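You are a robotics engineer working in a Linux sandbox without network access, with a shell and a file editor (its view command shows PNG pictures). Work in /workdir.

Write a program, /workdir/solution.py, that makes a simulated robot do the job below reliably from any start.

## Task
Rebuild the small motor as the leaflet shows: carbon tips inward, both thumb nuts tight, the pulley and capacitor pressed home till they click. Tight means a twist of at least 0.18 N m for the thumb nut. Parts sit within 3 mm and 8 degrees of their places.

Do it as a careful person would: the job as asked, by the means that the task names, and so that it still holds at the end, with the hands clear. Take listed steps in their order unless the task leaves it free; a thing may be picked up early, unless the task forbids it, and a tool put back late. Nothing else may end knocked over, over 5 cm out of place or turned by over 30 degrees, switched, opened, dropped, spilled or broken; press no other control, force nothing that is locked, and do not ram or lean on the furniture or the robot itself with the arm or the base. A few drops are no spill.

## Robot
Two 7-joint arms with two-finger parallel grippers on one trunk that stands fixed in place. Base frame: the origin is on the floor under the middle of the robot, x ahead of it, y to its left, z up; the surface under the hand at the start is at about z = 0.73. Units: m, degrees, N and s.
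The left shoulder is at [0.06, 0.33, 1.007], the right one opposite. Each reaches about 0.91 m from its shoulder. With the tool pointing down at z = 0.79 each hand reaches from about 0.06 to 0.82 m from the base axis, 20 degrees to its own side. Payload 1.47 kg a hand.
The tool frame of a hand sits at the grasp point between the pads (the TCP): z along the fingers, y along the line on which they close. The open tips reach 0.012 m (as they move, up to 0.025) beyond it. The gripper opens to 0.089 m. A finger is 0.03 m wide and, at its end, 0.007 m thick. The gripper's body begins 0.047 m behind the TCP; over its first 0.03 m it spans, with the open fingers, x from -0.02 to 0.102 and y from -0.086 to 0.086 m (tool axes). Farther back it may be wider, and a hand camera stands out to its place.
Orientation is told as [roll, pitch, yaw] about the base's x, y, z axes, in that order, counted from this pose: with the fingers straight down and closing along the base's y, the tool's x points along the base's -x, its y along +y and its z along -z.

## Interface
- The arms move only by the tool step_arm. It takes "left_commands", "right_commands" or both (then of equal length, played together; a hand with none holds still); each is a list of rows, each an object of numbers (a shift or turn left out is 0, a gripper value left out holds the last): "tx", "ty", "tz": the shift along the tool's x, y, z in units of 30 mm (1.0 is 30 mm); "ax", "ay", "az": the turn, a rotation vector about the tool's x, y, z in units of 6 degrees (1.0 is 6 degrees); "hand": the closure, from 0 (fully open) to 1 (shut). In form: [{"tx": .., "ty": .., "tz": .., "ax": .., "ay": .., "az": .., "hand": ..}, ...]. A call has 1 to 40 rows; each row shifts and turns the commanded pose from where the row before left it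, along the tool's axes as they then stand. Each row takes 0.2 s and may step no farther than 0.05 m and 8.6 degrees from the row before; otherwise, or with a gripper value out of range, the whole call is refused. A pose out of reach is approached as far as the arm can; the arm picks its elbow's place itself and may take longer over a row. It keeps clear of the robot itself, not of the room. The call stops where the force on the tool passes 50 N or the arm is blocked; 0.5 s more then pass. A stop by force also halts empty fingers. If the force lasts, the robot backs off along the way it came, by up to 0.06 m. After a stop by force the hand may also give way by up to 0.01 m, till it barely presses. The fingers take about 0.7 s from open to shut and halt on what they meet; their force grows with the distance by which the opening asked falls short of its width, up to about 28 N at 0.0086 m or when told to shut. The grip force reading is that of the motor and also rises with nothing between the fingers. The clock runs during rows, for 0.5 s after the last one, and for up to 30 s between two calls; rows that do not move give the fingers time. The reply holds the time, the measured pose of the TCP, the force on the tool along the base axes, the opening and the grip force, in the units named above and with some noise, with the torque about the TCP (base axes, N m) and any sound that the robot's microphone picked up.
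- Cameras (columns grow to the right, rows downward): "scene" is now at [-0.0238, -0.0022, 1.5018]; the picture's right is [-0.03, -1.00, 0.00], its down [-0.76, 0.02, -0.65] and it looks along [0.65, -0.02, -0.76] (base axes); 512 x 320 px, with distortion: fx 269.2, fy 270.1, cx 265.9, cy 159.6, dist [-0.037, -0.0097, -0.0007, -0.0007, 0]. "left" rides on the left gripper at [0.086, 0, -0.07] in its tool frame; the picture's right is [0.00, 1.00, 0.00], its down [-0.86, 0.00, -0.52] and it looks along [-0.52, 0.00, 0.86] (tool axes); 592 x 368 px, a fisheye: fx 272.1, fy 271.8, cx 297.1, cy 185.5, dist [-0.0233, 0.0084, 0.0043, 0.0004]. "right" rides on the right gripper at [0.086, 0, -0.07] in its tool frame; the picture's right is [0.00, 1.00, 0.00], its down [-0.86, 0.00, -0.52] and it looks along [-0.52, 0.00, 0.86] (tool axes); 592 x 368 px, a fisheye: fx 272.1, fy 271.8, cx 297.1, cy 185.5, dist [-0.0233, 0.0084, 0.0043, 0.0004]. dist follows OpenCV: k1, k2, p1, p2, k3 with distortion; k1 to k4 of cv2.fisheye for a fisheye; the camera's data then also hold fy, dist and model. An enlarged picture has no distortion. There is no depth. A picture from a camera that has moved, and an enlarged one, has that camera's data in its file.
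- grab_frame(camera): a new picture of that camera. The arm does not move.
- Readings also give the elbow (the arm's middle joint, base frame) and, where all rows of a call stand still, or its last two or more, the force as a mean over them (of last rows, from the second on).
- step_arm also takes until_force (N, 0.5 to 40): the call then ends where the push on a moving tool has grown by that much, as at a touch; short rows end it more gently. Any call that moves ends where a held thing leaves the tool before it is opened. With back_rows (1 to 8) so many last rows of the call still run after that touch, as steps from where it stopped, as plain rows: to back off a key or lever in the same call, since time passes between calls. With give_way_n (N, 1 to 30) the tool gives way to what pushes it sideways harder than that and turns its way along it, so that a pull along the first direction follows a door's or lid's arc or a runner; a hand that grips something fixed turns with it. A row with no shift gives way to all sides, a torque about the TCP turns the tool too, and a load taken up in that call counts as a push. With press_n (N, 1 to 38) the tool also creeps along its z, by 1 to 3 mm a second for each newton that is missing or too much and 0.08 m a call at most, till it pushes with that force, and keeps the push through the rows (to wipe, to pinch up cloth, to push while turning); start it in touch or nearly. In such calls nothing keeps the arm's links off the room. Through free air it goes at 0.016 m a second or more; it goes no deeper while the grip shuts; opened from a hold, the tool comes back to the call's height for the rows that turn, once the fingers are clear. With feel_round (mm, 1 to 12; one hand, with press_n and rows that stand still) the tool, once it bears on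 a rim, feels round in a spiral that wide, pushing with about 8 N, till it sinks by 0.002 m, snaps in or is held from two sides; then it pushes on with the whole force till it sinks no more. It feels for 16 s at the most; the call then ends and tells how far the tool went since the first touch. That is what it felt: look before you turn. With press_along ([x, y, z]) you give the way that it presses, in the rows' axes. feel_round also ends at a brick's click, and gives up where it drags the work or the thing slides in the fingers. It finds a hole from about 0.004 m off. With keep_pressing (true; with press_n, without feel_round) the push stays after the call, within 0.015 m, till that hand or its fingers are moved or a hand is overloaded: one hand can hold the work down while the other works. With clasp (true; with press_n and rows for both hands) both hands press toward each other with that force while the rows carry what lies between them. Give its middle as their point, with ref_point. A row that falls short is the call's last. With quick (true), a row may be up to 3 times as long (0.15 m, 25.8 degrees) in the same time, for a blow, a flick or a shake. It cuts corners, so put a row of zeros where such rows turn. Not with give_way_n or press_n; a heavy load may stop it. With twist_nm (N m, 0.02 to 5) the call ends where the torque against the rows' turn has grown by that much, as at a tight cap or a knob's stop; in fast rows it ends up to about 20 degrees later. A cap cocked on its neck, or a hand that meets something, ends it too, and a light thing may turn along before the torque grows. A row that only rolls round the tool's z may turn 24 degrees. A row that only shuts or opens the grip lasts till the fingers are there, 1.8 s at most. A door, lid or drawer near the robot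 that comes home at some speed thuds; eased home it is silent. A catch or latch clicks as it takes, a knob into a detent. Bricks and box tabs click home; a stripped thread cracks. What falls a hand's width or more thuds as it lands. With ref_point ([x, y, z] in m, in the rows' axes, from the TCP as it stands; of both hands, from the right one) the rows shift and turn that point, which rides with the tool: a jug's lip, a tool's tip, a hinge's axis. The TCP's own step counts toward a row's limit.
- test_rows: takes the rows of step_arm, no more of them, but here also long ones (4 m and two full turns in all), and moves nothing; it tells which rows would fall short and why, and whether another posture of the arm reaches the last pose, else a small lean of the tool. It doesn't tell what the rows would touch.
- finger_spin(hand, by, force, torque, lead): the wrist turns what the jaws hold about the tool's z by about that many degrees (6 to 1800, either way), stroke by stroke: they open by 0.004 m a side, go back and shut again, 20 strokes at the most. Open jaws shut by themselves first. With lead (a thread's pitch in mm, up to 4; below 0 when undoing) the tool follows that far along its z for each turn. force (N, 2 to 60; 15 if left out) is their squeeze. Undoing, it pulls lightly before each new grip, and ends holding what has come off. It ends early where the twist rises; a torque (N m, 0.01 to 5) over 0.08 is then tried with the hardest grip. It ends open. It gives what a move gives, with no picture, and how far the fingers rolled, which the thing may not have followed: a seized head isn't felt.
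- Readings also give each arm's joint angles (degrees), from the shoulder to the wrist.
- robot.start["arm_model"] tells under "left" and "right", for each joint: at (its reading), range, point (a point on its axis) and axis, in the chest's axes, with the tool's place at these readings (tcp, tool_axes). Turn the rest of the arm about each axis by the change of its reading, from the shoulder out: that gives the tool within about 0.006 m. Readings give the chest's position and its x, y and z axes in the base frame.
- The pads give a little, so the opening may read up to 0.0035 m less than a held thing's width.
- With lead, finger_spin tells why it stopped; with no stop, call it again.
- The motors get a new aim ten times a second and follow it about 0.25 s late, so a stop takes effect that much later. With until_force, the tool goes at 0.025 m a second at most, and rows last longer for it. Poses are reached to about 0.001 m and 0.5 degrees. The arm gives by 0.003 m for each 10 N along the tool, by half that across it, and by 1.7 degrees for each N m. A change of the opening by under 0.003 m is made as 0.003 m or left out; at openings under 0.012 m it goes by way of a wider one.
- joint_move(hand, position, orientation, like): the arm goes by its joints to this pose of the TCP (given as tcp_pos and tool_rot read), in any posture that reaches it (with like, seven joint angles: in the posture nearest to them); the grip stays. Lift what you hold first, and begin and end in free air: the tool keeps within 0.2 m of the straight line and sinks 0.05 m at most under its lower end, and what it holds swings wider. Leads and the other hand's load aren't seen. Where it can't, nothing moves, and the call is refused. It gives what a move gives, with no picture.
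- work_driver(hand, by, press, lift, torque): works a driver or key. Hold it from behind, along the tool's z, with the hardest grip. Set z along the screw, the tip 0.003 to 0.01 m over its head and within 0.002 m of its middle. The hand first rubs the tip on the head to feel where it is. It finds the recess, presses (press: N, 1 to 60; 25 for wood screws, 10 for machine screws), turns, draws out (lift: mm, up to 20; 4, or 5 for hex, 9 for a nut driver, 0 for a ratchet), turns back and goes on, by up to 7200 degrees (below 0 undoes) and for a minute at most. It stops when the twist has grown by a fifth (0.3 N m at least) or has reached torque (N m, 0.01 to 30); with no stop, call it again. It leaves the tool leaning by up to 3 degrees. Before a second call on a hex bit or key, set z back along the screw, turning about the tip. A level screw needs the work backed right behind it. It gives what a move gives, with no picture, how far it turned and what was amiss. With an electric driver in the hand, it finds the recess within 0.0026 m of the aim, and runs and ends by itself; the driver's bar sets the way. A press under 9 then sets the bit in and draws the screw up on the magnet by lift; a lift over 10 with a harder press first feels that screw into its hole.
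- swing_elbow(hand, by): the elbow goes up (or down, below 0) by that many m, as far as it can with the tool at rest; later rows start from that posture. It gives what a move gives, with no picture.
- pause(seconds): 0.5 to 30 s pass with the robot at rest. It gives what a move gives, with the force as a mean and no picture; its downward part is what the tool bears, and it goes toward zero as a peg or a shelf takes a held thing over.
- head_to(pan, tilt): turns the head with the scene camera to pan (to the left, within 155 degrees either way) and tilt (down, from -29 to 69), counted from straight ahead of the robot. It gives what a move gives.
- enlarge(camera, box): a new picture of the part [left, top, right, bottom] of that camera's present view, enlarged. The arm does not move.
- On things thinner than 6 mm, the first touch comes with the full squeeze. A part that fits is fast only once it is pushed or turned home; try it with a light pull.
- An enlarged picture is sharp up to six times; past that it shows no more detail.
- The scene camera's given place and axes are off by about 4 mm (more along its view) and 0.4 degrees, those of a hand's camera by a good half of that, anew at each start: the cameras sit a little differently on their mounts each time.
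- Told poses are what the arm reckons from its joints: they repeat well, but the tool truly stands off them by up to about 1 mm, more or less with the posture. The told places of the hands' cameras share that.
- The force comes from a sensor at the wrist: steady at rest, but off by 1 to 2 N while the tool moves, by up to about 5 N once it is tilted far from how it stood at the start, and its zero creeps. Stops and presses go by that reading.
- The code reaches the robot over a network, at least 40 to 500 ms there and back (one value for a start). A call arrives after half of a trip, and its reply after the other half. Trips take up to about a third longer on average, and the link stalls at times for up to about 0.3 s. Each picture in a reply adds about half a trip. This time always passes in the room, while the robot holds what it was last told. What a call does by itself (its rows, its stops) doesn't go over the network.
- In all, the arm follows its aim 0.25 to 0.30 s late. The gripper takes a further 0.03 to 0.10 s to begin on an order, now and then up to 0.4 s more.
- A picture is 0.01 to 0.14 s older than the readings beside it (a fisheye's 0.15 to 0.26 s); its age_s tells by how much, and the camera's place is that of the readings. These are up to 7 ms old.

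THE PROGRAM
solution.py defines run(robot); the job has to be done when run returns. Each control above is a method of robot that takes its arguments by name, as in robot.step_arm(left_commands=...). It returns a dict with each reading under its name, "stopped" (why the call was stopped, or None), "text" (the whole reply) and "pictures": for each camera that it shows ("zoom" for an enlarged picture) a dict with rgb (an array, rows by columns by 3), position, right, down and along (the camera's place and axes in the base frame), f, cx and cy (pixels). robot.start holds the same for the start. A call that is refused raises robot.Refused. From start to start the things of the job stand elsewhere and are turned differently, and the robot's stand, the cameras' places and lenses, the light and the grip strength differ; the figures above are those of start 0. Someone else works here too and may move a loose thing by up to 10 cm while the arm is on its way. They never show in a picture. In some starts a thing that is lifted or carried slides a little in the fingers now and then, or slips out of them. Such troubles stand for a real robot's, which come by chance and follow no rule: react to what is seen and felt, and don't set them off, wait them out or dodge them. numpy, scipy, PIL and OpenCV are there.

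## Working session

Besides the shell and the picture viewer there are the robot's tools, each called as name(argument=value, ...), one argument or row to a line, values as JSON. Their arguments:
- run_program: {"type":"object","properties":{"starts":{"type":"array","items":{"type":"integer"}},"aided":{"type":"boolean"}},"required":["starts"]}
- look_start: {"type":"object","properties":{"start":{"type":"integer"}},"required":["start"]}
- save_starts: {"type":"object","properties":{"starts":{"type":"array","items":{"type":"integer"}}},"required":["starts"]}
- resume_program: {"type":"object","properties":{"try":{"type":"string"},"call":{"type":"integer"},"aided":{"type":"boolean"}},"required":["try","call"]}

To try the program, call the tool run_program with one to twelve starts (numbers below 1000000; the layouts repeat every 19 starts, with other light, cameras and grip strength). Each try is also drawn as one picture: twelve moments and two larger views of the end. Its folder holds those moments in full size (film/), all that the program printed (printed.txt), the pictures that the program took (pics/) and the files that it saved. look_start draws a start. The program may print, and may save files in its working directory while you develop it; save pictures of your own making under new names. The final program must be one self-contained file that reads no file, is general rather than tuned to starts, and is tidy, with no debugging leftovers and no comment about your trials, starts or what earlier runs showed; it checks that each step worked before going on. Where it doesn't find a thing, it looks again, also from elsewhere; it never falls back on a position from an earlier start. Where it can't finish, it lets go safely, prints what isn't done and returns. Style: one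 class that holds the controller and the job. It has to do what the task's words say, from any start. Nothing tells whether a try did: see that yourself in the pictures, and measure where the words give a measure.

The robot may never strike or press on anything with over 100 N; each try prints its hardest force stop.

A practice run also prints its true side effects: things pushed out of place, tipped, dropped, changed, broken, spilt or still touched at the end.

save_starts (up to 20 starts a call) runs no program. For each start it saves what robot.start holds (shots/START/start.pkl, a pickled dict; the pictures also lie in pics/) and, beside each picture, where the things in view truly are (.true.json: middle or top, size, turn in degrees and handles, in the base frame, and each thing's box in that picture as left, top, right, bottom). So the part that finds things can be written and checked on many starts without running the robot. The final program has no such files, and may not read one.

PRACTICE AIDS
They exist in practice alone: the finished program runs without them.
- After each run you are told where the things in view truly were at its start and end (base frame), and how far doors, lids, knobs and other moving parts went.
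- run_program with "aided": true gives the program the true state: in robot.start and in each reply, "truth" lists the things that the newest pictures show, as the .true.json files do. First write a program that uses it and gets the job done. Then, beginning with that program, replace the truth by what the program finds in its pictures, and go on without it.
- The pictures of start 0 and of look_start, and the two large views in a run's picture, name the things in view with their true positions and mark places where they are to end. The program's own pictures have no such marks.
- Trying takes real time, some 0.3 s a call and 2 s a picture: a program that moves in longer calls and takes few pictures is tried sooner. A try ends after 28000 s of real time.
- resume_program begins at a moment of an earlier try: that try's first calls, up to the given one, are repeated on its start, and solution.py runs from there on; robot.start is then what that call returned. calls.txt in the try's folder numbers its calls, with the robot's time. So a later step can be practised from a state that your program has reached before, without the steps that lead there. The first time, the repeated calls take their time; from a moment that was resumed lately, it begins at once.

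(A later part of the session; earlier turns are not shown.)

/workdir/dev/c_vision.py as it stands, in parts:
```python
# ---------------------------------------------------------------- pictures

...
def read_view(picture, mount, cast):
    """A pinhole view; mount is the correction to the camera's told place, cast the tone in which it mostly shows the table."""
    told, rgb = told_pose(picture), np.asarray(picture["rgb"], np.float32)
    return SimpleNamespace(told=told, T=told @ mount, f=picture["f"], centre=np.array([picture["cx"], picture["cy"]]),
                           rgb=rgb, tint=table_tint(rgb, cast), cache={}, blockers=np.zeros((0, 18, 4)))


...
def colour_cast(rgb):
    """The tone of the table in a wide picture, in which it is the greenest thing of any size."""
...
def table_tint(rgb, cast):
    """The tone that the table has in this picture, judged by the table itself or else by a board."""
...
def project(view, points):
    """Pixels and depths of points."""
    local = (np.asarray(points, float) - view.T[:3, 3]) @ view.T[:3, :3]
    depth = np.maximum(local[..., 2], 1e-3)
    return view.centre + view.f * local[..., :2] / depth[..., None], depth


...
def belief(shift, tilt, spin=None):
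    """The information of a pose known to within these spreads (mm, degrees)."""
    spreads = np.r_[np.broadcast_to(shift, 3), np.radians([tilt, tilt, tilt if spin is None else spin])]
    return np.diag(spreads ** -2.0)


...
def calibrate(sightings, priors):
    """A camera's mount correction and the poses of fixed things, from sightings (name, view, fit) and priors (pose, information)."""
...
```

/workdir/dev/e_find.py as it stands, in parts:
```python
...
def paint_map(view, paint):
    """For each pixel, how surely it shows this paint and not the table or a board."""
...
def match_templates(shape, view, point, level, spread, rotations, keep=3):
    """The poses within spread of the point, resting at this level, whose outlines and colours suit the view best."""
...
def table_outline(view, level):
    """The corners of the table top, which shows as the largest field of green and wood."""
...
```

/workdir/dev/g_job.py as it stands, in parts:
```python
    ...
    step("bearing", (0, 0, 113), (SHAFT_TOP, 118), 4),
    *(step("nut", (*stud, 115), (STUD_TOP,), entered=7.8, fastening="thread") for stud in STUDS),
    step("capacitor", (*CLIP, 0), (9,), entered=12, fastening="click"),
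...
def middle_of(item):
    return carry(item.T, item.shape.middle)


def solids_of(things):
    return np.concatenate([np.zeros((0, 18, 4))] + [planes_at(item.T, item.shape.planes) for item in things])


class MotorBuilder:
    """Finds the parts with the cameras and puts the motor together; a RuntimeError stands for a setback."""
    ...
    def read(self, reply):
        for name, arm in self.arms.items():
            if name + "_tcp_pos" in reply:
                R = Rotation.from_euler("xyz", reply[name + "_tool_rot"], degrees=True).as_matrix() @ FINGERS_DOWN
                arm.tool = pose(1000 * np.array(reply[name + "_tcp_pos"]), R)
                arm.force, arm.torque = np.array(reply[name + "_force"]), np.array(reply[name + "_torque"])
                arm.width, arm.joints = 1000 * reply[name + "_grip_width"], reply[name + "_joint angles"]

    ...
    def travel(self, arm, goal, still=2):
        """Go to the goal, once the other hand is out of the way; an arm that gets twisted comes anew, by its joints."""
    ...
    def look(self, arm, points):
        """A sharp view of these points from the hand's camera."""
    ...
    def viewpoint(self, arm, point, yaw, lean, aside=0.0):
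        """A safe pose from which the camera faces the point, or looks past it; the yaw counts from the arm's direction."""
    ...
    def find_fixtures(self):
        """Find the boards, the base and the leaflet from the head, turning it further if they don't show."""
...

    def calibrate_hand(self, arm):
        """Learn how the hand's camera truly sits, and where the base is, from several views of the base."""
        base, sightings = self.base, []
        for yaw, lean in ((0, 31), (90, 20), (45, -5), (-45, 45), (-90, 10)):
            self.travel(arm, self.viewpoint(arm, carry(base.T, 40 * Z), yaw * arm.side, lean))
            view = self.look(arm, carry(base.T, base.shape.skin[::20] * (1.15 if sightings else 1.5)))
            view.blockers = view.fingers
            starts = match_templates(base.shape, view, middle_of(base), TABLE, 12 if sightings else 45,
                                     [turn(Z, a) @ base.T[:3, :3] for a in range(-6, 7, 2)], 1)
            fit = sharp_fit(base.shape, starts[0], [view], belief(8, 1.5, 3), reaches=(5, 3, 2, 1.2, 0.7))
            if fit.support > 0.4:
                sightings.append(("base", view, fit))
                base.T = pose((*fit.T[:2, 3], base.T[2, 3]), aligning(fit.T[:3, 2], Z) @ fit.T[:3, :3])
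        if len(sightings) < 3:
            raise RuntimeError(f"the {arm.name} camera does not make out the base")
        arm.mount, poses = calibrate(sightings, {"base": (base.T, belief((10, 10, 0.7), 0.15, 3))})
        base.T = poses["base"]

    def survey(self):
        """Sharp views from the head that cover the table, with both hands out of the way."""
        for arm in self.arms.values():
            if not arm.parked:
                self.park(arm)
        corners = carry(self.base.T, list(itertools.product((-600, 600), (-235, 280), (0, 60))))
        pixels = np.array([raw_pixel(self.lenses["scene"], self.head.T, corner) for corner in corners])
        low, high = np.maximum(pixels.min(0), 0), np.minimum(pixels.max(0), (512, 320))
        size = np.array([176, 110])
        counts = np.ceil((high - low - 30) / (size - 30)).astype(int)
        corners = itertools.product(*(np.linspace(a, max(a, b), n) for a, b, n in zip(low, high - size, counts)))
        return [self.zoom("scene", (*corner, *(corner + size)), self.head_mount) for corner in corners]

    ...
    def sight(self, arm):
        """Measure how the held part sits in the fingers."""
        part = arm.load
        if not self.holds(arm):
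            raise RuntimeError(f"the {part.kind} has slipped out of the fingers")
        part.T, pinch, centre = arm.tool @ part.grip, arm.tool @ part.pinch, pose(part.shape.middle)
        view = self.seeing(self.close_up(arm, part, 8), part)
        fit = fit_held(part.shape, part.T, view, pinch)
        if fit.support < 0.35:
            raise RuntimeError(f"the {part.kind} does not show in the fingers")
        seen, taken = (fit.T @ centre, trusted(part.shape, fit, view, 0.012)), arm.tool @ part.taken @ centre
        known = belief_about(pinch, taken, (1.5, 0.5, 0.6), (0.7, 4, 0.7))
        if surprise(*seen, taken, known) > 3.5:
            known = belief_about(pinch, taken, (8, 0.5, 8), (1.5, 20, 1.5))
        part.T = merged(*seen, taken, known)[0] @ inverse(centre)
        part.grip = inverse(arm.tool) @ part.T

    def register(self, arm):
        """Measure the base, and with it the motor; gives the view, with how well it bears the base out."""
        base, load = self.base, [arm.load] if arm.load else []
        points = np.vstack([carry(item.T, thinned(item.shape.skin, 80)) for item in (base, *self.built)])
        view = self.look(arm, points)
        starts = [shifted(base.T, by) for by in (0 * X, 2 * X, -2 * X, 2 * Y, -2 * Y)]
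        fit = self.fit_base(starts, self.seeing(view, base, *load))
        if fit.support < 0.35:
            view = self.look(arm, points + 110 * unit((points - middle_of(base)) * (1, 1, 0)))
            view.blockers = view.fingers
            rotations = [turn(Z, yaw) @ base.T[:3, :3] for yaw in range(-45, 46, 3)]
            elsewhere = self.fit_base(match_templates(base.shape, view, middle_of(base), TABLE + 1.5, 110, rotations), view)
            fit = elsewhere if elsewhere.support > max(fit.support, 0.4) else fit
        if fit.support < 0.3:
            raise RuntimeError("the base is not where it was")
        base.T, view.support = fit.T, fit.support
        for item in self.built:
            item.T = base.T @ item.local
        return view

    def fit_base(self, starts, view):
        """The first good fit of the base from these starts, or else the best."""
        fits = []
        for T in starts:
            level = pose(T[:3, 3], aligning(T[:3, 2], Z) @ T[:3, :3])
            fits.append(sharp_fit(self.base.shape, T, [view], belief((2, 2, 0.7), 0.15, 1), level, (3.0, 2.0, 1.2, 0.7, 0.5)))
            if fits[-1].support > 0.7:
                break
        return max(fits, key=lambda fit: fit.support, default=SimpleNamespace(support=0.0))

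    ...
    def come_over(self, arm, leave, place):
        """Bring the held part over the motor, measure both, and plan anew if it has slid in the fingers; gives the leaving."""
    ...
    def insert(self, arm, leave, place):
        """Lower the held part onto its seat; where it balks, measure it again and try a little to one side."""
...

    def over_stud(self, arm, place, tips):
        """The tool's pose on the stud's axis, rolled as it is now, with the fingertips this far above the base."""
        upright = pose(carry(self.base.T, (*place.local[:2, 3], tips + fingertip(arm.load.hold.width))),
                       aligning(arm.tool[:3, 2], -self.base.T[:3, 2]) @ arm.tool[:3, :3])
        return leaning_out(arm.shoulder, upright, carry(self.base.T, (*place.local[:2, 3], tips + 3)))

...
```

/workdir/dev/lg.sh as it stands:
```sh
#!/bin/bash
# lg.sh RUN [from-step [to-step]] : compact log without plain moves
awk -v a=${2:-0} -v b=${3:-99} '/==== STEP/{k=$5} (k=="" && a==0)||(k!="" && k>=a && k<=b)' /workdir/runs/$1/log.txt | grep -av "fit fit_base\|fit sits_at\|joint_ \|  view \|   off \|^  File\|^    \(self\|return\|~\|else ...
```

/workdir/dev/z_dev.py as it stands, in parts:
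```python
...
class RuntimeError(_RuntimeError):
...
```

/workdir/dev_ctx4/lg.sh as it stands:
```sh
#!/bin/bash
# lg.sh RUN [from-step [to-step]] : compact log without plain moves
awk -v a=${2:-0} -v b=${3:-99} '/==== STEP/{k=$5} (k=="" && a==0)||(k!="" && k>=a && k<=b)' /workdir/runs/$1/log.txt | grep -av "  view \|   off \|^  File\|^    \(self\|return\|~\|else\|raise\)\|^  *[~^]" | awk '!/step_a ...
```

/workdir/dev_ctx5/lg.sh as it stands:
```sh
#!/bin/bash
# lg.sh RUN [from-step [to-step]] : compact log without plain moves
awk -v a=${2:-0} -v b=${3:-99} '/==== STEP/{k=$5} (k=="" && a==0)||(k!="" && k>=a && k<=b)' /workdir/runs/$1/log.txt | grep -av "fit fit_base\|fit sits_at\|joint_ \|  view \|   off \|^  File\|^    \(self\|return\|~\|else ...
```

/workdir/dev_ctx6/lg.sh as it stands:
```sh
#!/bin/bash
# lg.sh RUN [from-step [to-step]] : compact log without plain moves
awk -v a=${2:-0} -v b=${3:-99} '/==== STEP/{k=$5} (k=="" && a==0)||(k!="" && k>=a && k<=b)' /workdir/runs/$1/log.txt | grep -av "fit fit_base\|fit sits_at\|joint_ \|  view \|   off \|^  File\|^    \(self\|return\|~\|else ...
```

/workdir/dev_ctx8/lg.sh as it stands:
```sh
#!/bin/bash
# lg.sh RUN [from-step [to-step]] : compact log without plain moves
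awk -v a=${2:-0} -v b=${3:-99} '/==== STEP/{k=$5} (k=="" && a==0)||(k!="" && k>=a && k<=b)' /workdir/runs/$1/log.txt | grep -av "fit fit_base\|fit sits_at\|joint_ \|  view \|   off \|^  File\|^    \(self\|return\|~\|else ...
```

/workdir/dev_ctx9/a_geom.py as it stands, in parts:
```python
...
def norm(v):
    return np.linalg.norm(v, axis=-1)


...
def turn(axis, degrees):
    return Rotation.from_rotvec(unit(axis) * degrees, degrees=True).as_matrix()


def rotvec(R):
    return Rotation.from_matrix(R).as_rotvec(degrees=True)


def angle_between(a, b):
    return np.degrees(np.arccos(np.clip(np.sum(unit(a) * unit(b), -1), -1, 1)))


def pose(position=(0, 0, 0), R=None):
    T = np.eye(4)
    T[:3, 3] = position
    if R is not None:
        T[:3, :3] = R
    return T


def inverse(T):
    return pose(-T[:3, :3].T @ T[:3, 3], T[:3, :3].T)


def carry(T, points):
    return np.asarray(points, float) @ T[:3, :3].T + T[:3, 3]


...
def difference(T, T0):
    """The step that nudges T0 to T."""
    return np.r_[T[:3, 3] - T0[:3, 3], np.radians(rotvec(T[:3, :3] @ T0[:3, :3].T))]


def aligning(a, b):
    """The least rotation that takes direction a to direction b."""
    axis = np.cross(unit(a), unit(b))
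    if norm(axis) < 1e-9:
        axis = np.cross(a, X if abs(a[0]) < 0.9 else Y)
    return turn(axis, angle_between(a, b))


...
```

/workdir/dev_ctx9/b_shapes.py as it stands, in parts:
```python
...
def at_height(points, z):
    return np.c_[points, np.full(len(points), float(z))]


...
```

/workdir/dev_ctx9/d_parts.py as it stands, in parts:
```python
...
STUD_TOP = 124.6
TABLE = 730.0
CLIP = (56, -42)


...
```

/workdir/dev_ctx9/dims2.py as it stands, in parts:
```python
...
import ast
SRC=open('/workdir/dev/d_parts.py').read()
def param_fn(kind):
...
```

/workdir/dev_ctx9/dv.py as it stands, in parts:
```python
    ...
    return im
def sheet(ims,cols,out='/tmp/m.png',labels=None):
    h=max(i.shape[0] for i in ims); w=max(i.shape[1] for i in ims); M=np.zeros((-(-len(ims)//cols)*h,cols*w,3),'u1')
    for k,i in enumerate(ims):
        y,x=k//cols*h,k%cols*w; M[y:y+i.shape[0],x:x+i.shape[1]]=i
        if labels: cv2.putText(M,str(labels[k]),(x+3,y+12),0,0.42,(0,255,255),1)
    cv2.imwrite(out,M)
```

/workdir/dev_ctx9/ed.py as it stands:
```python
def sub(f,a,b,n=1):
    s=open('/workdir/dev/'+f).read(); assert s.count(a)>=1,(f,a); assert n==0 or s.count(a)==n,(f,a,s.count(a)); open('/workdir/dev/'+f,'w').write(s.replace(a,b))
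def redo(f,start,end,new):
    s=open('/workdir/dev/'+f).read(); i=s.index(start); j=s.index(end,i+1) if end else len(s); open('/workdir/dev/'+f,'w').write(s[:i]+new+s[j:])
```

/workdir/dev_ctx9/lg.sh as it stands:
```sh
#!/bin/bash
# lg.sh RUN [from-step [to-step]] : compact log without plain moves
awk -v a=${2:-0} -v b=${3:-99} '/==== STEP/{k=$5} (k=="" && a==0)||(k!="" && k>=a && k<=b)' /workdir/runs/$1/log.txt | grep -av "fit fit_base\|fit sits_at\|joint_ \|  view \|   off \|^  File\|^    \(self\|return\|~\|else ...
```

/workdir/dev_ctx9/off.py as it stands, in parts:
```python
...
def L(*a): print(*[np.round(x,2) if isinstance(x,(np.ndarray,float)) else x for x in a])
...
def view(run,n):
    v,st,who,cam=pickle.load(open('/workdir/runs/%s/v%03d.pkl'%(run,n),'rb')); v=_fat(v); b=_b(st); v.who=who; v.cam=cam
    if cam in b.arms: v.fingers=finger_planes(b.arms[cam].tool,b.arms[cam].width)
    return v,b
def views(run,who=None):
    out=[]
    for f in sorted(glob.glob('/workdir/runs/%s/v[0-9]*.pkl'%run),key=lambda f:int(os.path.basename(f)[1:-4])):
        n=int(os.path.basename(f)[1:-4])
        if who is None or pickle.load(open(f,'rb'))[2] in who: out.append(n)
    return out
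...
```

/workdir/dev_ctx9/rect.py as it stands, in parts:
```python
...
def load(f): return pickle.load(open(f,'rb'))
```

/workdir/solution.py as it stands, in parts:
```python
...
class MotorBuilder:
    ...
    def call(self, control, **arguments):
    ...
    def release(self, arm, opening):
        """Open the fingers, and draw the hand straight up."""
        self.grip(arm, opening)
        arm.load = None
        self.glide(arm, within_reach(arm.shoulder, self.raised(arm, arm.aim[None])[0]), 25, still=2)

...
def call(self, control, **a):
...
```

```bash
cd /workdir; cat > /tmp/c.py <<'E'
exec(open('/workdir/dev/off.py').read())
sharp_fit=_sharp
np.set_printoptions(linewidth=200,suppress=True,precision=2)
for r,cam in [('028_start91','right'),('028_start91','left'),('028_start78','left'),('027_start88','right')]:
    S=[]
    for n in views(r,['calibrate_hand']):
        v,b=view(r,n)
        if v.cam!=cam: continue
        base=b.base; v.blockers=v.fingers
        starts=match_templates(base.shape,v,middle_of(base),TABLE,12 if S else 45,[turn(Z,a)@base.T[:3,:3] for a in range(-6,7,2)],1)
        fit=sharp_fit(base.shape,starts[0],[v],belief(8,1.5,3),reaches=(5,3,2,1.2,0.7))
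        S.append(('base',v,fit)); last=fit
    T0=pose((*last.T[:2,3],744),aligning(last.T[:3,2],Z)@last.T[:3,:3])
    m,p=calibrate(S,{'base':(T0,belief((10,10,0.7),0.15,3))})
    print(r,cam,m[:3,3],rotvec(m[:3,:3]),p['base'][:3,3])
    for _,v,f in S:
        d=difference(v.told@m@inverse(v.T)@f.T,p['base']); print('  ',v.n,'sup%.2f'%f.support,f.T[:3,3],d[:3],np.degrees(d[3:]),'sd',np.sqrt(np.diag(np.linalg.inv(f.information)))[:3],'dist %.0f'%norm(v.T[:3,3]-f.T[:3,3]))
E
python /tmp/c.py 2>&1; grep -a "fit_base" runs/028_start91/log.txt | cut -c1-120 | awk 'NR%3==0' | head -24
```

```text
028_start91 right [-0.49  0.92 -2.87] [ 0.02 -0.17 -0.07] [555.19 -50.81 741.34]
   20 sup0.85 [556.65 -50.86 737.85] [ 0.1   0.71 -0.62] [0.16 0.04 0.08] sd [0.12 0.12 0.46] dist 287
   22 sup0.80 [554.03 -51.26 738.22] [-0.12  0.42 -0.16] [-0.02 -0.03  0.04] sd [0.14 0.14 0.56] dist 281
   24 sup0.51 [554.4  -53.23 738.02] [ 0.57 -1.42 -0.52] [ 0.01  0.02 -2.78] sd [0.4  0.19 0.68] dist 278
   26 sup0.62 [557.18 -51.29 745.48] [ 0.29 -1.5   6.73] [-0.66 -0.35 -0.11] sd [0.16 0.19 0.8 ] dist 295
   28 sup0.79 [556.18 -50.47 738.17] [-0.31 -0.04 -0.2 ] [0.2  0.14 0.02] sd [0.13 0.16 0.48] dist 275
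028_start91 left [ 0.32 -4.26 -1.02] [0.31 0.02 0.09] [554.96 -49.55 743.56]
   9 sup0.83 [550.71 -45.72 742.27] [ 0.09 -0.03 -0.28] [ 0.01 -0.02  0.07] sd [0.12 0.12 0.47] dist 281
   11 sup0.84 [550.87 -53.82 743.47] [-0.19  0.1  -0.2 ] [-0.04  0.   -0.03] sd [0.13 0.14 0.48] dist 275
   13 sup0.80 [549.68 -50.05 746.  ] [ 0.05 -0.3  -0.02] [ 0.02  0.2  -0.02] sd [0.28 0.11 0.43] dist 272
   15 sup0.80 [554.66 -43.91 741.3 ] [-0.07  0.14  0.05] [ 0.    0.01 -0.04] sd [0.12 0.17 0.57] dist 296
   17 sup0.77 [558.78 -45.27 744.86] [ 0.01 -0.04  0.24] [-0.08  0.06  0.04] sd [0.13 0.14 0.45] dist 269
028_start78 left [ 0.61 -0.99 -1.04] [ 0.13  0.18 -0.03] [553.23 150.22 743.32]
   9 sup0.85 [551.92 152.15 741.9 ] [-0.29 -0.02 -0.4 ] [-0.06  0.04  0.04] sd [0.12 0.12 0.45] dist 283
   11 sup0.83 [551.06 149.08 742.17] [-0.19  0.02 -0.43] [-0.03  0.04  0.02] sd [0.12 0.15 0.49] dist 276
   13 sup0.79 [551.26 150.66 743.32] [ 0.38 -0.07 -0.06] [ 0.01  0.03 -0.04] sd [0.26 0.14 0.45] dist 273
   19 sup0.84 [554.03 152.15 742.45] [-0.02  0.06  0.51] [ 0.07 -0.03  0.04] sd [0.12 0.15 0.49] dist 296
   21 sup0.78 [555.29 151.47 743.35] [ 0.08 -0.03  0.44] [-0.42  0.31  0.01] sd [0.13 0.17 0.55] dist 271
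027_start88 right [-1.05 -0.4   6.37] [-0.42  0.07  0.13] [655.83 100.76 744.26]
   20 sup0.88 [657.6  101.46 750.41] [ 0.02  0.34 -0.24] [0.05 0.04 0.03] sd [0.11 0.11 0.41] dist 275
   22 sup0.85 [656.78  98.03 750.35] [-0.08 -0.12  0.02] [-0.07  0.05  0.03] sd [0.11 0.14 0.45] dist 270
   24 sup0.74 [660.77  99.33 749.92] [ 0.07 -0.02  0.68] [-0.01 -0.07  0.04] sd [0.15 0.16 0.43] dist 248
   26 sup0.77 [656.71 100.59 750.86] [ 0.15 -0.18  0.06] [-0.08  0.05 -0.04] sd [0.12 0.14 0.53] dist 289
   28 sup0.83 [654.11 104.25 749.67] [-0.06 -0.02 -0.03] [ 0.04 -0.03 -0.02] sd [0.14 0.13 0.42] dist 265
[45 150]     fit fit_base base sup0.63 sc0.60 [555.5 -49.9 740.7] z[-0.    -0.002  1.   ] yaw-89.8 d [ 2.3  0.9 -0.6] [ 
[92 206]     fit fit_base base sup0.82 sc1.03 [556.4 -50.2 740.4] z[ 0. -0.  1.] yaw-89.9 d [ 0.8 -0.3 -0.3] [-0.1  0.  
[112 259]     fit fit_base base sup0.56 sc0.78 [554.9 -49.7 742.7] z[0.001 0.001 1.   ] yaw-90.0 d [ 0.3 -0.4  0.6] [ 0.
[112 259]     fit fit_base base sup0.56 sc0.78 [554.8 -49.7 742.7] z[0.001 0.001 1.   ] yaw-90.0 d [ 0.3 -2.4  0.6] [ 0.
[135 314]     fit fit_base base sup0.76 sc1.02 [553.5 -50.5 741.8] z[ 0.    -0.001  1.   ] yaw-90.2 d [-0.3 -0.2 -0.5] [
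[158 372]     fit fit_base base sup0.83 sc1.11 [555.1 -49.6 742.7] z[0.    0.001 1.   ] yaw-90.0 d [0.4 0.  0.4] [ 0.  -
[177 417]     fit fit_base base sup0.78 sc1.07 [555.1 -49.9 743.4] z[ 0. -0.  1.] yaw-89.9 d [0.1 0.  0.2] [ 0.1 -0.1 -0
[203 481]     fit fit_base base sup0.63 sc0.93 [554.8 -49.7 742.9] z[ 0.001 -0.001  1.   ] yaw-89.9 d [-0.  -0.2  0. ] [
[203 481]     fit fit_base base sup0.62 sc0.93 [554.8 -49.7 743. ] z[ 0.001 -0.001  1.   ] yaw-89.9 d [-0.  -2.2  0. ] [
[220 526]     fit fit_base base sup0.82 sc1.05 [554.5 -51.1 742.3] z[-0.  0.  1.] yaw-90.2 d [-0.3 -1.5 -0.8] [-0.1 -0.1
[247 583]     fit fit_base base sup0.85 sc1.00 [554.5 -50.5 740.9] z[ 0. -0.  1.] yaw-90.1 d [-0.2  0.  -0. ] [-0. -0. -
[258 616]     fit fit_base base sup0.62 sc0.89 [554.6 -49.8 741.2] z[0.001 0.001 1.   ] yaw-89.8 d [2.1 0.8 0.3] [-0.1  
[268 631]     fit fit_base base sup0.65 sc0.86 [554.9 -49.4 742.2] z[0. 0. 1.] yaw-89.9 d [0.3 0.4 1. ] [ 0.  -0.1 -0. ]
[268 631]     fit fit_base base sup0.65 sc0.86 [554.9 -49.4 742.1] z[0. 0. 1.] yaw-89.8 d [ 0.3 -1.5  1. ] [ 0.1 -0.1 -0
[281 665]     fit fit_base base sup0.89 sc1.10 [554.2 -51.4 741.3] z[ 0.002 -0.001  1.   ] yaw-90.1 d [-0.1 -0.  -0.2] [
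[319 734]     fit fit_base base sup0.85 sc1.12 [554.5 -51.3 740.9] z[0.001 0.001 1.   ] yaw-90.0 d [-0.   0.3  0.1] [-0.
[362 819]     fit fit_base base sup0.77 sc0.99 [554.6 -51.8 740.8] z[ 0.002 -0.001  1.   ] yaw-90.1 d [-0.2 -0.7 -0.4] [
[476 991]     fit fit_base base sup0.83 sc1.07 [554.5 -51.3 740.4] z[0.002 0.    1.   ] yaw-90.0 d [0.2 0.  0.1] [-0.1  
[555 1123]     fit fit_base base sup0.93 sc1.14 [553.3 -50.4 740.8] z[0.001 0.001 1.   ] yaw-89.1 d [-1.1  0.5  0.3] [ 0
[677 1448]     fit fit_base base sup0.44 sc0.85 [554.2 -48.5 740.6] z[-0.    -0.001  1.   ] yaw-89.2 d [-1.   1.3  0.1] 
[677 1448]     fit fit_base base sup0.50 sc0.90 [553.4 -50.6 740.7] z[-0.  0.  1.] yaw-89.9 d [0.2 1.2 0.2] [ 0. -0. -1.
[703 1512]     fit fit_base base sup0.22 sc0.58 [550.7 -51.3 740.6] z[-0.  0.  1.] yaw-90.1 d [-0.7 -0.7 -0.2] [-0.  -0.
[704 1512]     fit fit_base base sup0.40 sc0.67 [548.3 -56.2 743.4] z[-0. -0.  1.] yaw-90.2 d [-0.2 -0.2 -0.1] [-0.  -0.
[722 1558]     fit fit_base base sup0.31 sc0.68 [548.  -57.3 743.5] z[0. 0. 1.] yaw-91.2 d [-0.3 -1.   0. ] [-0.  0. -1.
```

```bash
cd /workdir; W=170 dev/lg.sh 028_start78 15 15 | sed -n 20,62p; echo; W=170 dev/lg.sh 028_start91 15 16 | grep -av "held sup\|note\|follow" | sed -n 18,75p
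```

```text
[389 998] sight nut [2.3 0.8 0.7] [-0.4 2.9 0. ] ERR[-0.3 -1.2 1.1] tilt 0.5/0
[391 1002] step_a l 12 {'until_force': 6} [554.2 190.1 901.1] F [3.5 0.1 -0.8]  w24.8 stopped in row 7 (left hand): FORCE
[391 1002] SHORT 8.6 gate 9.6 end -2.0 dF [3.6 -0.1 -0.1]
[393 1003] held sup0.91 sc1.18
[393 1003] sight nut [3.1 0.6 0.7] [-0.5 4. 0. ] ERR[-0. -2. 0.8] tilt 1.1/0
[397 1010] step_a l 12 {'until_force': 6} [553.8 190.6 902.3] F [0.9 -2.5 -0.4]  w24.8 stopped in row 8 (left hand): FORCE
[397 1010] SHORT 9.7 gate 9.6 end -2.0 dF [0.1 -2.9 0.4]
[399 1011] held sup0.90 sc1.18
[399 1011] sight nut [2.3 1.1 3.6] [-0.8 5. 0. ] ERR[-0.8 0.3 -1.2] tilt 1.1/0
[401 1015] step_a l 12 {'until_force': 6} [553.3 190.5 903.5] F [0.5 -2.9 0.2]  w24.5 stopped in row 7 (left hand): FORCE
[401 1015] SHORT 8.1 gate 9.6 end -2.0 dF [0.2 -3.1 1.2]
[402 1017] !!!! SETBACK the nut has slipped out of the fingers
[402 1017] ==== STEP 15 nut call 402 recover
[409 1021] PARTS 8s nut 1.07 [412 -165 747] up1.0; nut 0.67 [684 231 738] up1.0;
[411 1037] locate sc0.04 sup0.01
[411 1037] !!!! SETBACK the nut is not where it was
[413 1043] ==== STEP 15 nut call 413 
[415 1052] note nut sc1.22 [554.1 191.7 873.1] z[-0.01 0.01 1. ] ERR[0.1 0.7 0.1] tilt 0.9/0
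[417 1060] note nut sc0.99 [553.1 190.7 871.9] z[-0. 0.03 1. ] ERR[-0.9 -0.3 -1.1] tilt 1.4/0
[417 1060] plan nut 2.3 left w 25.6 [0. 0. 34.] yaw-225 lean1 roll1 c0.5 l0.0 | yaw-225 lean-0 roll0 c0.0 l0.0 
[419 1066] step_a l 9 {'until_force': 6} [553.1 191. 898. ] F [0.5 0.3 -0.4]  w34.9 
[421 1069] step_a l 5 [534.3 207.3 933.2] F [0.2 0.3 -0.4]  w15.5 stopped in row 3 (left hand): the held thing left the tool; the commanded pose is now the measured one
[421 1069] !!!! SETBACK the left hand was stopped: stopped in row 3 (left hand): the held thing left the tool; the commanded pose is now the measured one
[421 1069] ==== STEP 15 nut call 421 recover
[429 1075] PARTS 8s nut 1.04 [412 -165 747] up1.0; nut 0.52 [662 -112 751] up-0.0;
[431 1090] locate sc0.59 sup0.37
[431 1090] !!!! SETBACK the nut is not where it was
[434 1101] ==== STEP 15 nut call 434 
[436 1112] note nut sc1.17 [545.7 192.6 872.7] z[0. -0.03 1. ] ERR[-1.3 -0.4 -0.3] tilt 1.8/0
[438 1119] note nut sc1.05 [546.4 193.6 872. ] z[-0.02 -0.01 1. ] ERR[-0.6 0.6 -1. ] tilt 1.3/0
[438 1119] plan nut 2.3 left w 25.6 [0. 0. 34.] yaw-213 lean1 roll-1 c0.5 l0.0 | yaw-224 lean0 roll-0 c0.0 l0.0 
[440 1124] step_a l 9 {'until_force': 6} [545.6 193.2 898.8] F [0.3 0.4 -0.4]  w34.9 
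[442 1127] step_a l 7 [540.8 199.6 938. ] F [0.1 0.4 -0.6]  w15.5 stopped in row 3 (left hand): the held thing left the tool; the commanded pose is now the measured one
[442 1127] !!!! SETBACK the left hand was stopped: stopped in row 3 (left hand): the held thing left the tool; the commanded pose is now the measured one
[442 1127] ==== STEP 15 nut call 442 recover
[449 1131] PARTS 8s nut 1.10 [413 -165 747] up1.0;
[451 1148] ==== STEP 15 nut call 451 
[453 1158] note nut sc1.20 [540.5 193.5 873.2] z[-0. 0.02 1. ] ERR[-2.5 -1.5 0.2] tilt 0.9/0
[455 1165] note nut sc1.09 [541.3 194.7 872.1] z[-0.02 0.02 1. ] ERR[-1.7 -0.3 -0.9] tilt 1.6/0
[455 1165] plan nut 1.8 left w 25.6 [0. 0. 34.] yaw-210 lean1 roll1 c0.0 l0.0 | yaw-237 lean0 roll0 c0.1 l0.0 
[457 1171] step_a l 9 {'until_force': 6} [540.8 195.1 897.3] F [0.3 0.3 -0.1]  w34.9 
[459 1173] step_a l 8 [522.7 190.6 935.4] F [0.2 0.3 -0.9]  w15.5 stopped in row 3 (left hand): the held thing left the tool; the commanded pose is now the measured one
[459 1173] !!!! SETBACK the left hand was stopped: stopped in row 3 (left hand): the held thing left the tool; the commanded pose is now the measured one

[516 1058] step_a r 12 {'until_force': 6} [555.1 -8.4 901.9] F [3.1 2.5 -1.8]  w24.8 stopped in row 6 (right hand): FORCE
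[516 1058] SHORT 10.5 gate 9.6 end -2.0 dF [3.2 2.9 -1. ]
[518 1059] sight nut [1.4 0.3 3.7] [0.4 8.5 -0.1] ERR[139.7 364.6 129.5] tilt 1.4/0
[522 1066] step_a r 12 {'until_force': 6} [554.6 -8.6 902. ] F [0.9 2. 0. ]  w24.8 stopped in row 8 (right hand): FORCE
[522 1066] SHORT 7.9 gate 9.6 end -2.0 dF [1.2 2.6 1.1]
[524 1068] sight nut [2. 0.6 4.6] [0.2 9.2 -0.1] ERR[139.6 363.2 131.3] tilt 0.6/0
[527 1074] step_a r 12 {'until_force': 6} [558.5 -6.3 903.8] F [-0.1 -0.1 -0.6]  w24.8 stopped in row 9 (right hand): FORCE
[527 1074] SHORT 8.8 gate 9.6 end -2.0 dF [0.3 0.4 0.5]
[529 1075] sight nut [2.2 0.7 4.1] [0.2 8.1 -0.1] ERR[143.8 366.9 132.6] tilt 1.2/0
[533 1081] step_a r 12 {'until_force': 6} [555.3 -8.2 903.5] F [-0.2 -0.3 -0.3]  w24.8 stopped in row 8 (right hand): FORCE
[533 1081] SHORT 8.9 gate 9.6 end -2.0 dF [-0.1 0.2 0.5]
[534 1082] !!!! SETBACK the nut does not go home
[534 1082] ==== STEP 15 nut call 534 recover
[534 1082] spots [412. -73. 730.] [557. -533. 730.] [582. 182. 738.]
[536 1092] step_a r 16 {'until_force': 4} [556.1 -533.4 768.9] F [0.2 -0.5 0.5]  w24.8 stopped in row 14 (right hand): FORCE
[546 1099] PARTS 3s nut 1.06 [411 -377 747] up1.0; nut 1.00 [556 -534 738] up1.0;
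[546 1099] ==== STEP 15 nut call 546 
[550 1113] plan nut 1.8 right w 25.6 [0. 0. 34.] yaw-210 lean-0 roll0 c0.0 l0.0 | yaw-105 lean-0 roll-0 c0.1 l0.0 
[552 1117] step_a r 9 {'until_force': 6} [560.4 -534.7 763.7] F [0.3 -0.2 0.1]  w34.7 
[556 1123] sight nut [-1. -0.4 0.1] [0.3 0.6 -0. ] ERR[136.1 340. 150. ] tilt 0.5/0
[558 1126] step_a r 4 {'until_force': 8} [553.6 -9.5 905.8] F [0. -0.2 -0.6]  w25.9 
[561 1130] step_a r 12 {'until_force': 6} [553.8 -7.9 899. ] F [0.5 2.1 -0.6]  w25.9 stopped in row 6 (right hand): FORCE
[561 1130] SHORT 8.9 gate 9.6 end -2.0 dF [0.3 2.4 -0.2]
[563 1131] sight nut [-0.5 -0.1 0.3] [0.1 1.8 -0. ] ERR[140.5 365.6 132.2] tilt 0.9/0
[565 1136] step_a r 12 {'until_force': 6} [553.4 -8.6 899.6] F [1. 2.1 -0.6]  w25.5 stopped in row 7 (right hand): FORCE
[565 1136] SHORT 9.4 gate 9.6 end -2.0 dF [0.9 2.4 0.2]
[567 1137] sight nut [1.4 0.2 0.4] [0.1 4.3 -0. ] ERR[139.9 365.7 131.8] tilt 2.4/0
[571 1144] step_a r 12 {'until_force': 6} [553.3 -7.3 900.1] F [-0.4 0.1 0.2]  w25.5 stopped in row 8 (right hand): FORCE
[571 1144] SHORT 9.7 gate 9.6 end -2.0 dF [-0.3 0.3 1. ]
[573 1145] sight nut [1.7 -0. 0.4] [-0.1 6.4 0. ] ERR[139.9 367.2 131.9] tilt 2.1/0
[576 1150] step_a r 12 {'until_force': 6} [555.2 -9.1 902.1] F [0.2 0. -0.2]  w25.5 stopped in row 7 (right hand): FORCE
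[576 1150] SHORT 11.7 gate 9.6 end -2.0 dF [0.5 0.3 0.8]
[578 1152] sight nut [1.7 0.1 0.5] [-0.1 6.3 0. ] ERR[140.8 365.3 132.2] tilt 0.4/0
[580 1155] step_a r 12 {'until_force': 6} [553.2 -7.9 900.5] F [0.2 0.1 0.2]  w24.8 stopped in row 7 (right hand): FORCE
[580 1155] SHORT 10.0 gate 9.6 end -2.0 dF [0.2 0.4 0.8]
[582 1156] sight nut [2.8 0.2 0.7] [0. 6.9 -0. ] ERR[138.9 366.7 131.9] tilt 0.9/0
[584 1160] step_a r 12 {'until_force': 6} [552.5 -12.3 902.8] F [-0.1 -0.4 0.4]  w24.8 stopped in row 6 (right hand): FORCE
[584 1160] SHORT 12.0 gate 9.6 end -2.0 dF [0.1 -0.3 1.2]
[586 1161] sight nut [3.4 -0.3 0.7] [0. 7.3 0. ] ERR[138.6 363.4 131.9] tilt 0.3/0
[590 1167] step_a r 12 {'until_force': 6} [553.2 -7.6 900.7] F [-0.8 -0.1 -0.3]  w24.8 stopped in row 7 (right hand): FORCE
[590 1167] SHORT 9.8 gate 9.6 end -2.0 dF [-0.6 0.2 0.5]
[592 1168] sight nut [2. 0.2 3.2] [-0. 8.5 0. ] ERR[140.9 365.3 130.1] tilt 1.2/0
[596 1174] step_a r 12 {'until_force': 6} [553.5 -7.1 900.7] F [-0.3 -0.1 0.2]  w24.8 stopped in row 10 (right hand): FORCE
[596 1174] SHORT 7.5 gate 9.6 end -2.0 dF [-0.1 0.1 0.8]
[601 1241] finger r 0 {'by': 1800, 'force': 15, 'torque': 0.3, 'lead': 1.0} [553.5 -8.4 892.4] F [0.4 -0.3 -0.1]  w38.1 fingers rolled: 1100.0 strokes: 7 1100.0
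[604 1304] finger r 0 {'by': 1800, 'force': 15, 'torque': 0.3, 'lead': 1.0} [553. -8.7 889.8] F [0.2 0.7 1.4]  w38.1 fingers rolled: 930.0 strokes: 6 930.0
[608 1339] finger r 0 {'by': 1800, 'force': 15, 'torque': 0.3, 'lead': 1.0} [553. -8.4 891.1] F [0.2 -0.2 0. ]  w38.1 fingers rolled: 163.0 strokes: 4 stopped: the twist 
[610 1342] ==== STEP 16 nut call 610 
[614 1352] plan nut 2.5 right w 25.6 [0. 0. 34.] yaw-199 lean0 roll-0 c0.8 l0.0 | yaw-134 lean-0 roll-0 c0.0 l0.0 
[616 1357] step_a r 9 {'until_force': 6} [413.5 -377. 773.3] F [0.2 -0.2 0. ]  w33.9 
[620 1362] sight nut [-0.9 0.5 0.1] [0. 0.5 0. ] ERR[0.3 0. -0.2] tilt 0.2/1
[622 1365] step_a r 4 {'until_force': 8} [554.3 -89.4 906.9] F [-0.1 -0.2 -0.8]  w25.9 
[624 1368] step_a r 12 {'until_force': 6} [554.7 -88.4 899.1] F [0.4 0. 0. ]  w25.5 stopped in row 7 (right hand): FORCE
[624 1368] SHORT 8.6 gate 9.6 end -2.0 dF [0.2 0. 0.6]
[626 1369] sight nut [-0.7 0.5 -0. ] [0. 3.3 0. ] ERR[0.1 0.1 -0.8] tilt 2.5/0
[630 1376] step_a r 12 {'until_force': 6} [553.4 -89. 901.2] F [0. 0.1 0. ]  w25.5 stopped in row 7 (right hand): FORCE
[630 1376] SHORT 10.9 gate 9.6 end -2.0 dF [0. 0.2 0.7]
[632 1377] sight nut [-0.6 0.5 -0. ] [-0.1 3.4 0. ] ERR[0.4 0.5 -0.4] tilt 0.2/2
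```

```bash
cd /workdir; cat > /tmp/e.py <<'E'
exec(open('/workdir/dev/ed.py').read())
sub('d_parts.py','TABLE = 730.0\n','TABLE = 730.0\nBASE_TOP = TABLE + 14\n')
redo('g_job.py','    def calibrate_hand','    def survey','''    def calibrate_hand(self, arm):
        """Learn how the hand's camera truly sits, and where the base is, from several views of the base."""
        base, sightings = self.base, []
        measure = lambda T, view: ("base", view, sharp_fit(base.shape, T, [view], belief(8, 1.5, 3), reaches=(5, 3, 2, 1.2, 0.7)))
        for yaw, lean in ((0, 31), (90, 20), (45, -5), (-45, 45), (-90, 10)):
            self.travel(arm, self.viewpoint(arm, carry(base.T, 40 * Z), yaw * arm.side, lean))
            view = self.look(arm, carry(base.T, base.shape.skin[::20] * (1.15 if sightings else 1.5)))
            view.blockers = view.fingers
            spread = 12 if any(fit.support > 0.4 for _, _, fit in sightings) else 45
            rotations = [turn(Z, a) @ base.T[:3, :3] for a in range(-6, 7, 2)]
            sightings.append(measure(match_templates(base.shape, view, middle_of(base), BASE_TOP - 12, spread, rotations, 1)[0], view))
            base.T = on_table(max((fit for _, _, fit in sightings), key=lambda fit: fit.support).T)
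        for _ in range(2):
            least = max(0.4, 0.8 * np.median([fit.support for _, _, fit in sightings]))
            clear = [sighting for sighting in sightings if sighting[2].support > least]
            if len(clear) < 3:
                raise RuntimeError(f"the {arm.name} camera does not make out the base")
            arm.mount, poses = calibrate(clear, {"base": (on_table(base.T), belief((10, 10, 0.3), 0.15, 3))})
            base.T = poses["base"]
            for _, view, _ in sightings:
                view.T = view.told @ arm.mount
            sightings = [measure(base.T, view) for _, view, _ in sightings]

''')
sub('g_job.py','''def solids_of(''','''def on_table(T):
    """The base's pose T, made level and as high as it is on the table."""
    return pose((*T[:2, 3], BASE_TOP), aligning(T[:3, 2], Z) @ T[:3, :3])


def solids_of(''')
sub('g_job.py','''            level = pose(T[:3, 3], aligning(T[:3, 2], Z) @ T[:3, :3])
            fits.append(sharp_fit(self.base.shape, T, [view], belief((2, 2, 0.7), 0.15, 1), level, (3.0, 2.0, 1.2, 0.7, 0.5)))''',
'''            fits.append(sharp_fit(self.base.shape, T, [view], belief((2, 2, 0.5), 0.15, 1), on_table(T), (3.0, 2.0, 1.2, 0.7, 0.5)))''')
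sub('g_job.py','middle_of(base), TABLE + 1.5, 110','middle_of(base), BASE_TOP - 12, 110')
sub('g_job.py','entered=7.8, fastening','entered=8.6, fastening')
sub('g_job.py','''        part = arm.load
        leave = self.come_over(arm, leave, place)
        self.insert(arm, leave, place)
''','''        part = arm.load
        if self.on_thread(part, place):
            part.local = place.local
        else:
            leave = self.come_over(arm, leave, place)
            self.insert(arm, leave, place)
''')
sub('g_job.py','''    def over_stud(''','''    def on_thread(self, part, place):
        """Whether the part is a nut that stands on its stud already, where it can only be turned."""
        T = inverse(self.base.T @ place.local) @ part.T
        return place.fastening == "thread" and norm(T[:2, 3]) < 4 and T[2, 3] < place.entered and angle_between(T[:3, 2], Z) < 10

    def over_stud(''')
E
python /tmp/e.py; cat > /tmp/c.py <<'E'
exec(open('/workdir/dev/off.py').read())
sharp_fit=_sharp
np.set_printoptions(linewidth=200,suppress=True,precision=2)
for r in ['028_start91','028_start78','028_start93','027_start88','027_start89','024_start76','020_start18','028_start90']:
  for cam in ('left','right'):
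    VS=[view(r,n) for n in views(r,['calibrate_hand'])]; VS=[x for x in VS if x[0].cam==cam][:5]
    if not VS: continue
    b=VS[0][1]; it=iter(VS); b.travel=lambda *a:None; b.viewpoint=lambda *a:None; b.look=lambda *a:next(it)[0]
    arm=b.arms[cam]; t0=time.time()
    try: MotorBuilder.calibrate_hand(b,arm)
    except Exception as e: print(e)
E
python /tmp/c.py 2>&1 | cut -c1-150
```

```text
MOUNT left [ 0.3  -4.2  -1.26] [0.31 0.03 0.09] base [555.  -49.5 743.8] z[0. 0. 1.] yaw-89.9
MOUNT right [-0.54  1.16 -5.55] [-0.04 -0.14 -0.07] base [554.9 -50.5 743.9] z[ 0. -0.  1.] yaw-90.1
MOUNT left [ 0.62 -0.87 -1.41] [ 0.14  0.18 -0.02] base [553.2 150.3 743.7] z[0. 0. 1.] yaw-90.1
MOUNT right [ 0.55 -0.47 -0.08] [0.03 0.12 0.02] base [555.7 149.1 744. ] z[0. 0. 1.] yaw-90.2
MOUNT left [-1.73 -1.7   1.32] [-0.01 -0.11  0.08] base [555.5  99.9 743.8] z[ 0. -0.  1.] yaw-89.9
MOUNT right [-2.62 -1.74 -2.32] [ 0.15 -0.02 -0.14] base [554.3 100.6 744. ] z[ 0. -0.  1.] yaw-89.8
MOUNT left [-0.64  0.91  0.53] [-0.   -0.04 -0.09] base [654.7  99.2 744. ] z[ 0. -0.  1.] yaw-90.1
MOUNT right [-1.06 -0.48  6.53] [-0.43  0.07  0.13] base [655.8 100.8 744.1] z[ 0. -0.  1.] yaw-90.2
MOUNT left [-2.41  2.24 -1.05] [-0.18  0.09  0.13] base [605.8 -48.6 743.5] z[0. 0. 1.] yaw-90.2
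MOUNT right [ 2.92 -1.17  1.5 ] [-0.1   0.04  0.02] base [604.1 -50.2 744. ] z[ 0. -0.  1.] yaw-89.9
MOUNT left [-0.8  -1.05 -2.12] [ 0.14 -0.25 -0.05] base [604.2  -0.2 743.9] z[0. 0. 1.] yaw-90.0
MOUNT right [-0.37  0.   -2.95] [-0.07  0.22  0.07] base [605.   -1.4 744. ] z[ 0. -0.  1.] yaw-90.1
MOUNT left [1.09 0.64 0.04] [ 0.03  0.14 -0.34] base [704.7 149.5 743.8] z[0. 0. 1.] yaw-90.4
MOUNT right [-1.45  1.41 -3.23] [-0.07  0.16 -0.15] base [703.9 149.1 744. ] z[ 0. -0.  1.] yaw-90.2
!!!! SETBACK the left camera does not make out the base
[0] the left camera does not make out the base
the left camera does not make out the base
```

```bash
cd /workdir; cat > /tmp/t4.py <<'E'
exec(open('/workdir/dev/off.py').read())
import json
np.set_printoptions(linewidth=200,suppress=True,precision=2)
cast=colour_cast(cv2.imread('/workdir/runs/028_start90/pics/000_scene.png')[...,::-1])
v,b=view('028_start90',7); v.tint=table_tint(v.rgb,cast); L(cast,v.tint)
for k,(s,T) in find_fixtures(v,TABLE).items(): L(k,s,T[:3,3])
ims=[]
for s in range(1000,1060):
    p=dict(pickle.load(open(f'/workdir/shots/{s}/start.pkl','rb'))['pictures']['scene']); cast=colour_cast(p['rgb'])
    K=np.array([[p['f'],0,p['cx']],[0,p['fy'],p['cy']],[0,0,1]]); K2=np.array([[p['f'],0,255.5],[0,p['f'],159.5],[0,0,1]])
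    m=cv2.initUndistortRectifyMap(K,np.array(p['dist']),None,K2,(512,320),cv2.CV_32FC1); p['rgb']=cv2.remap(np.asarray(p['rgb']),*m,cv2.INTER_CUBIC); p['cx'],p['cy']=255.5,159.5
    v=read_view(p,np.eye(4),cast); g=paint_map(v,'green'); w=paint_map(v,'wood'); tab=table_outline(v,TABLE)
    im=np.dstack([w*255,g*255,v.rgb.mean(2)*0.6]).astype(np.uint8).copy()
    cv2.polylines(im,[np.int32(project(v,at_height(tab,TABLE))[0])],True,(255,255,255),2)
    im=cv2.resize(im,(192,120),interpolation=cv2.INTER_AREA); cv2.putText(im,str(s),(2,12),0,0.4,(255,255,0),1); ims.append(im)
m=np.vstack([np.hstack(ims[i:i+10]) for i in range(0,60,10)])
cv2.imwrite('/tmp/m.png',m[...,::-1])
E
python /tmp/t4.py
```

```text
[-0.02 -0.31  4.2 ] [-0.03 -0.3   4.33]
left board 1.11 [647.15 242.47 739.19]
right board 1.15 [ 651.15 -269.2   739.12]
base 0.86 [662.19  -6.11 742.01]
leaflet 1.14 [895.22  12.17 730.13]
```

View /tmp/m.png

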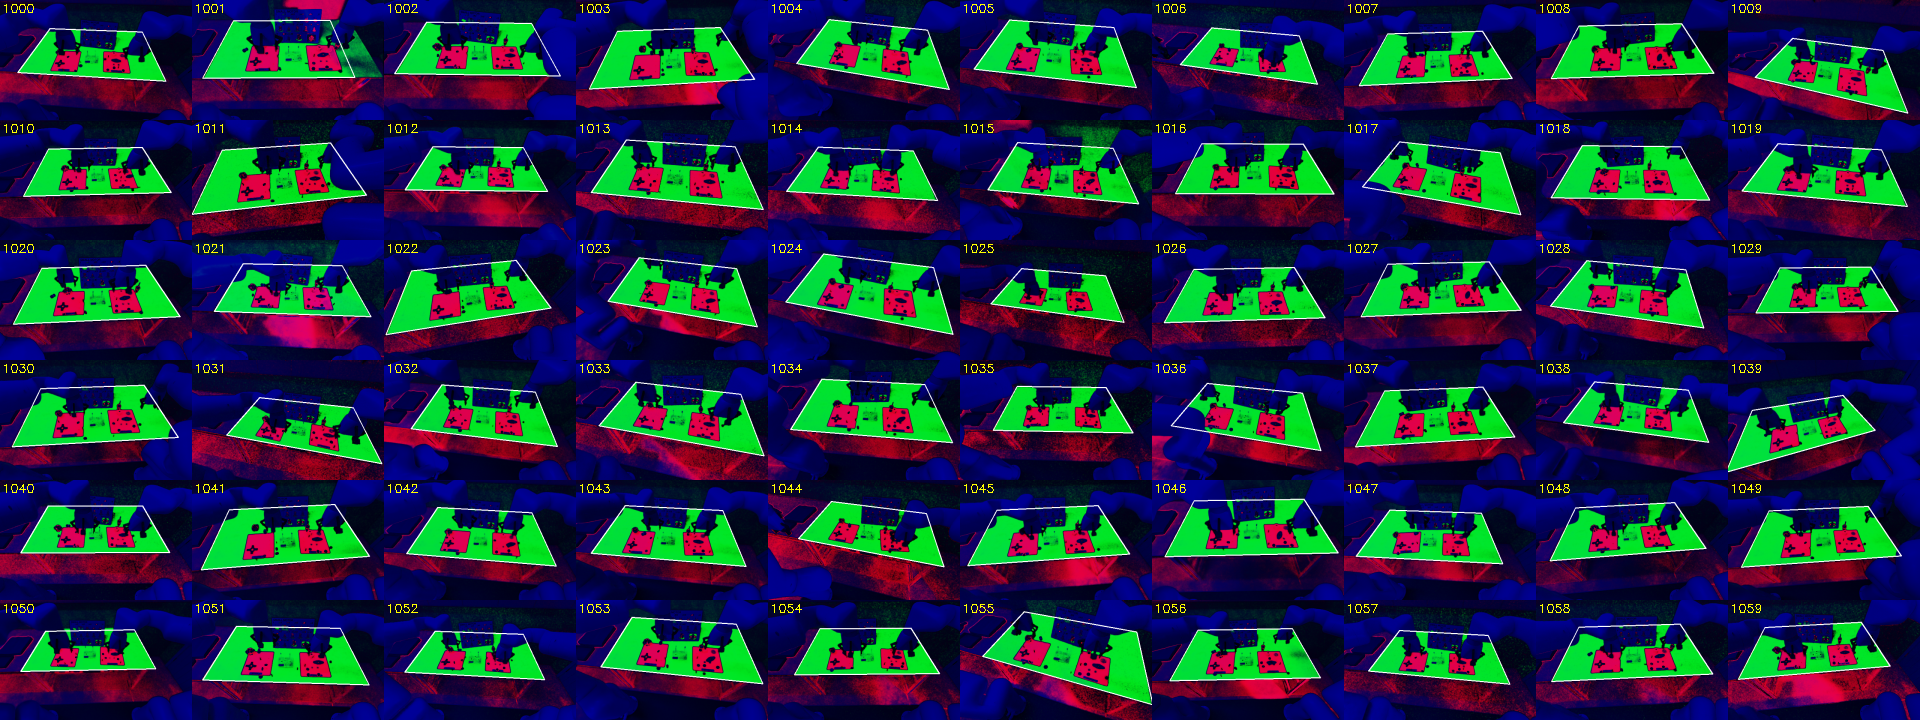

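```bash
cd /workdir; cat > dev/x_thr.py <<'E'
_screw = MotorBuilder.screw_down
_ONCE = [1]
def screw_down(self, arm, place):
    if _ONCE:
        _ONCE.pop(); self.call("finger_spin", hand=arm.name, by=200, force=15, torque=0.3, lead=1.0); arm.aim, arm.opening = arm.tool, 34
        self.release(arm, 36); raise RuntimeError("test: nut left on its thread")
    return _screw(self, arm, place)
MotorBuilder.screw_down = screw_down
E
cat dev/mk.py; python dev/mk.py dev 19 dev/x_thr.py; python -c "import ast;ast.parse(open('solution.py').read())"; tail -12 solution.py
```

```text
# usage: mk.py final | mk.py dev UNTIL [state.pkl ...] [exp.py]
import sys,zlib,base64
D='/workdir/dev/'
head='"""Rebuilds the small motor as its leaflet shows. Lengths are in mm and angles in degrees, unless said otherwise."""\n'
s=head+'\n\n'.join(open(D+f+'.py').read() for f in 'a_geom b_shapes c_vision d_parts e_find f_plan g_job'.split())
if sys.argv[1]=='dev':
    s+=open(D+'z_dev.py').read()+'UNTIL=%s\nSTATES=%r\n'%(sys.argv[2],[base64.b64encode(zlib.compress(open(f,'rb').read())).decode() for f in sys.argv[3:] if f.endswith('.pkl')])
    for f in sys.argv[3:]:
        if f.endswith('.py'): s+=open(f).read()
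compile(s,'s','exec'); open('/workdir/solution.py','w').write(s); print(len(s.split('\n')),'lines')
2312 lines
    pickle.dump((_N[0], _state(b)), open("state_end.pkl", "wb"))
    print("built", len(b.built), "t", _N[1], "calls", _N[0], "cpu %.0f" % time.process_time())
UNTIL=19
STATES=[]
_screw = MotorBuilder.screw_down
_ONCE = [1]
def screw_down(self, arm, place):
    if _ONCE:
        _ONCE.pop(); self.call("finger_spin", hand=arm.name, by=200, force=15, torque=0.3, lead=1.0); arm.aim, arm.opening = arm.tool, 34
        self.release(arm, 36); raise RuntimeError("test: nut left on its thread")
    return _screw(self, arm, place)
MotorBuilder.screw_down = screw_down
```

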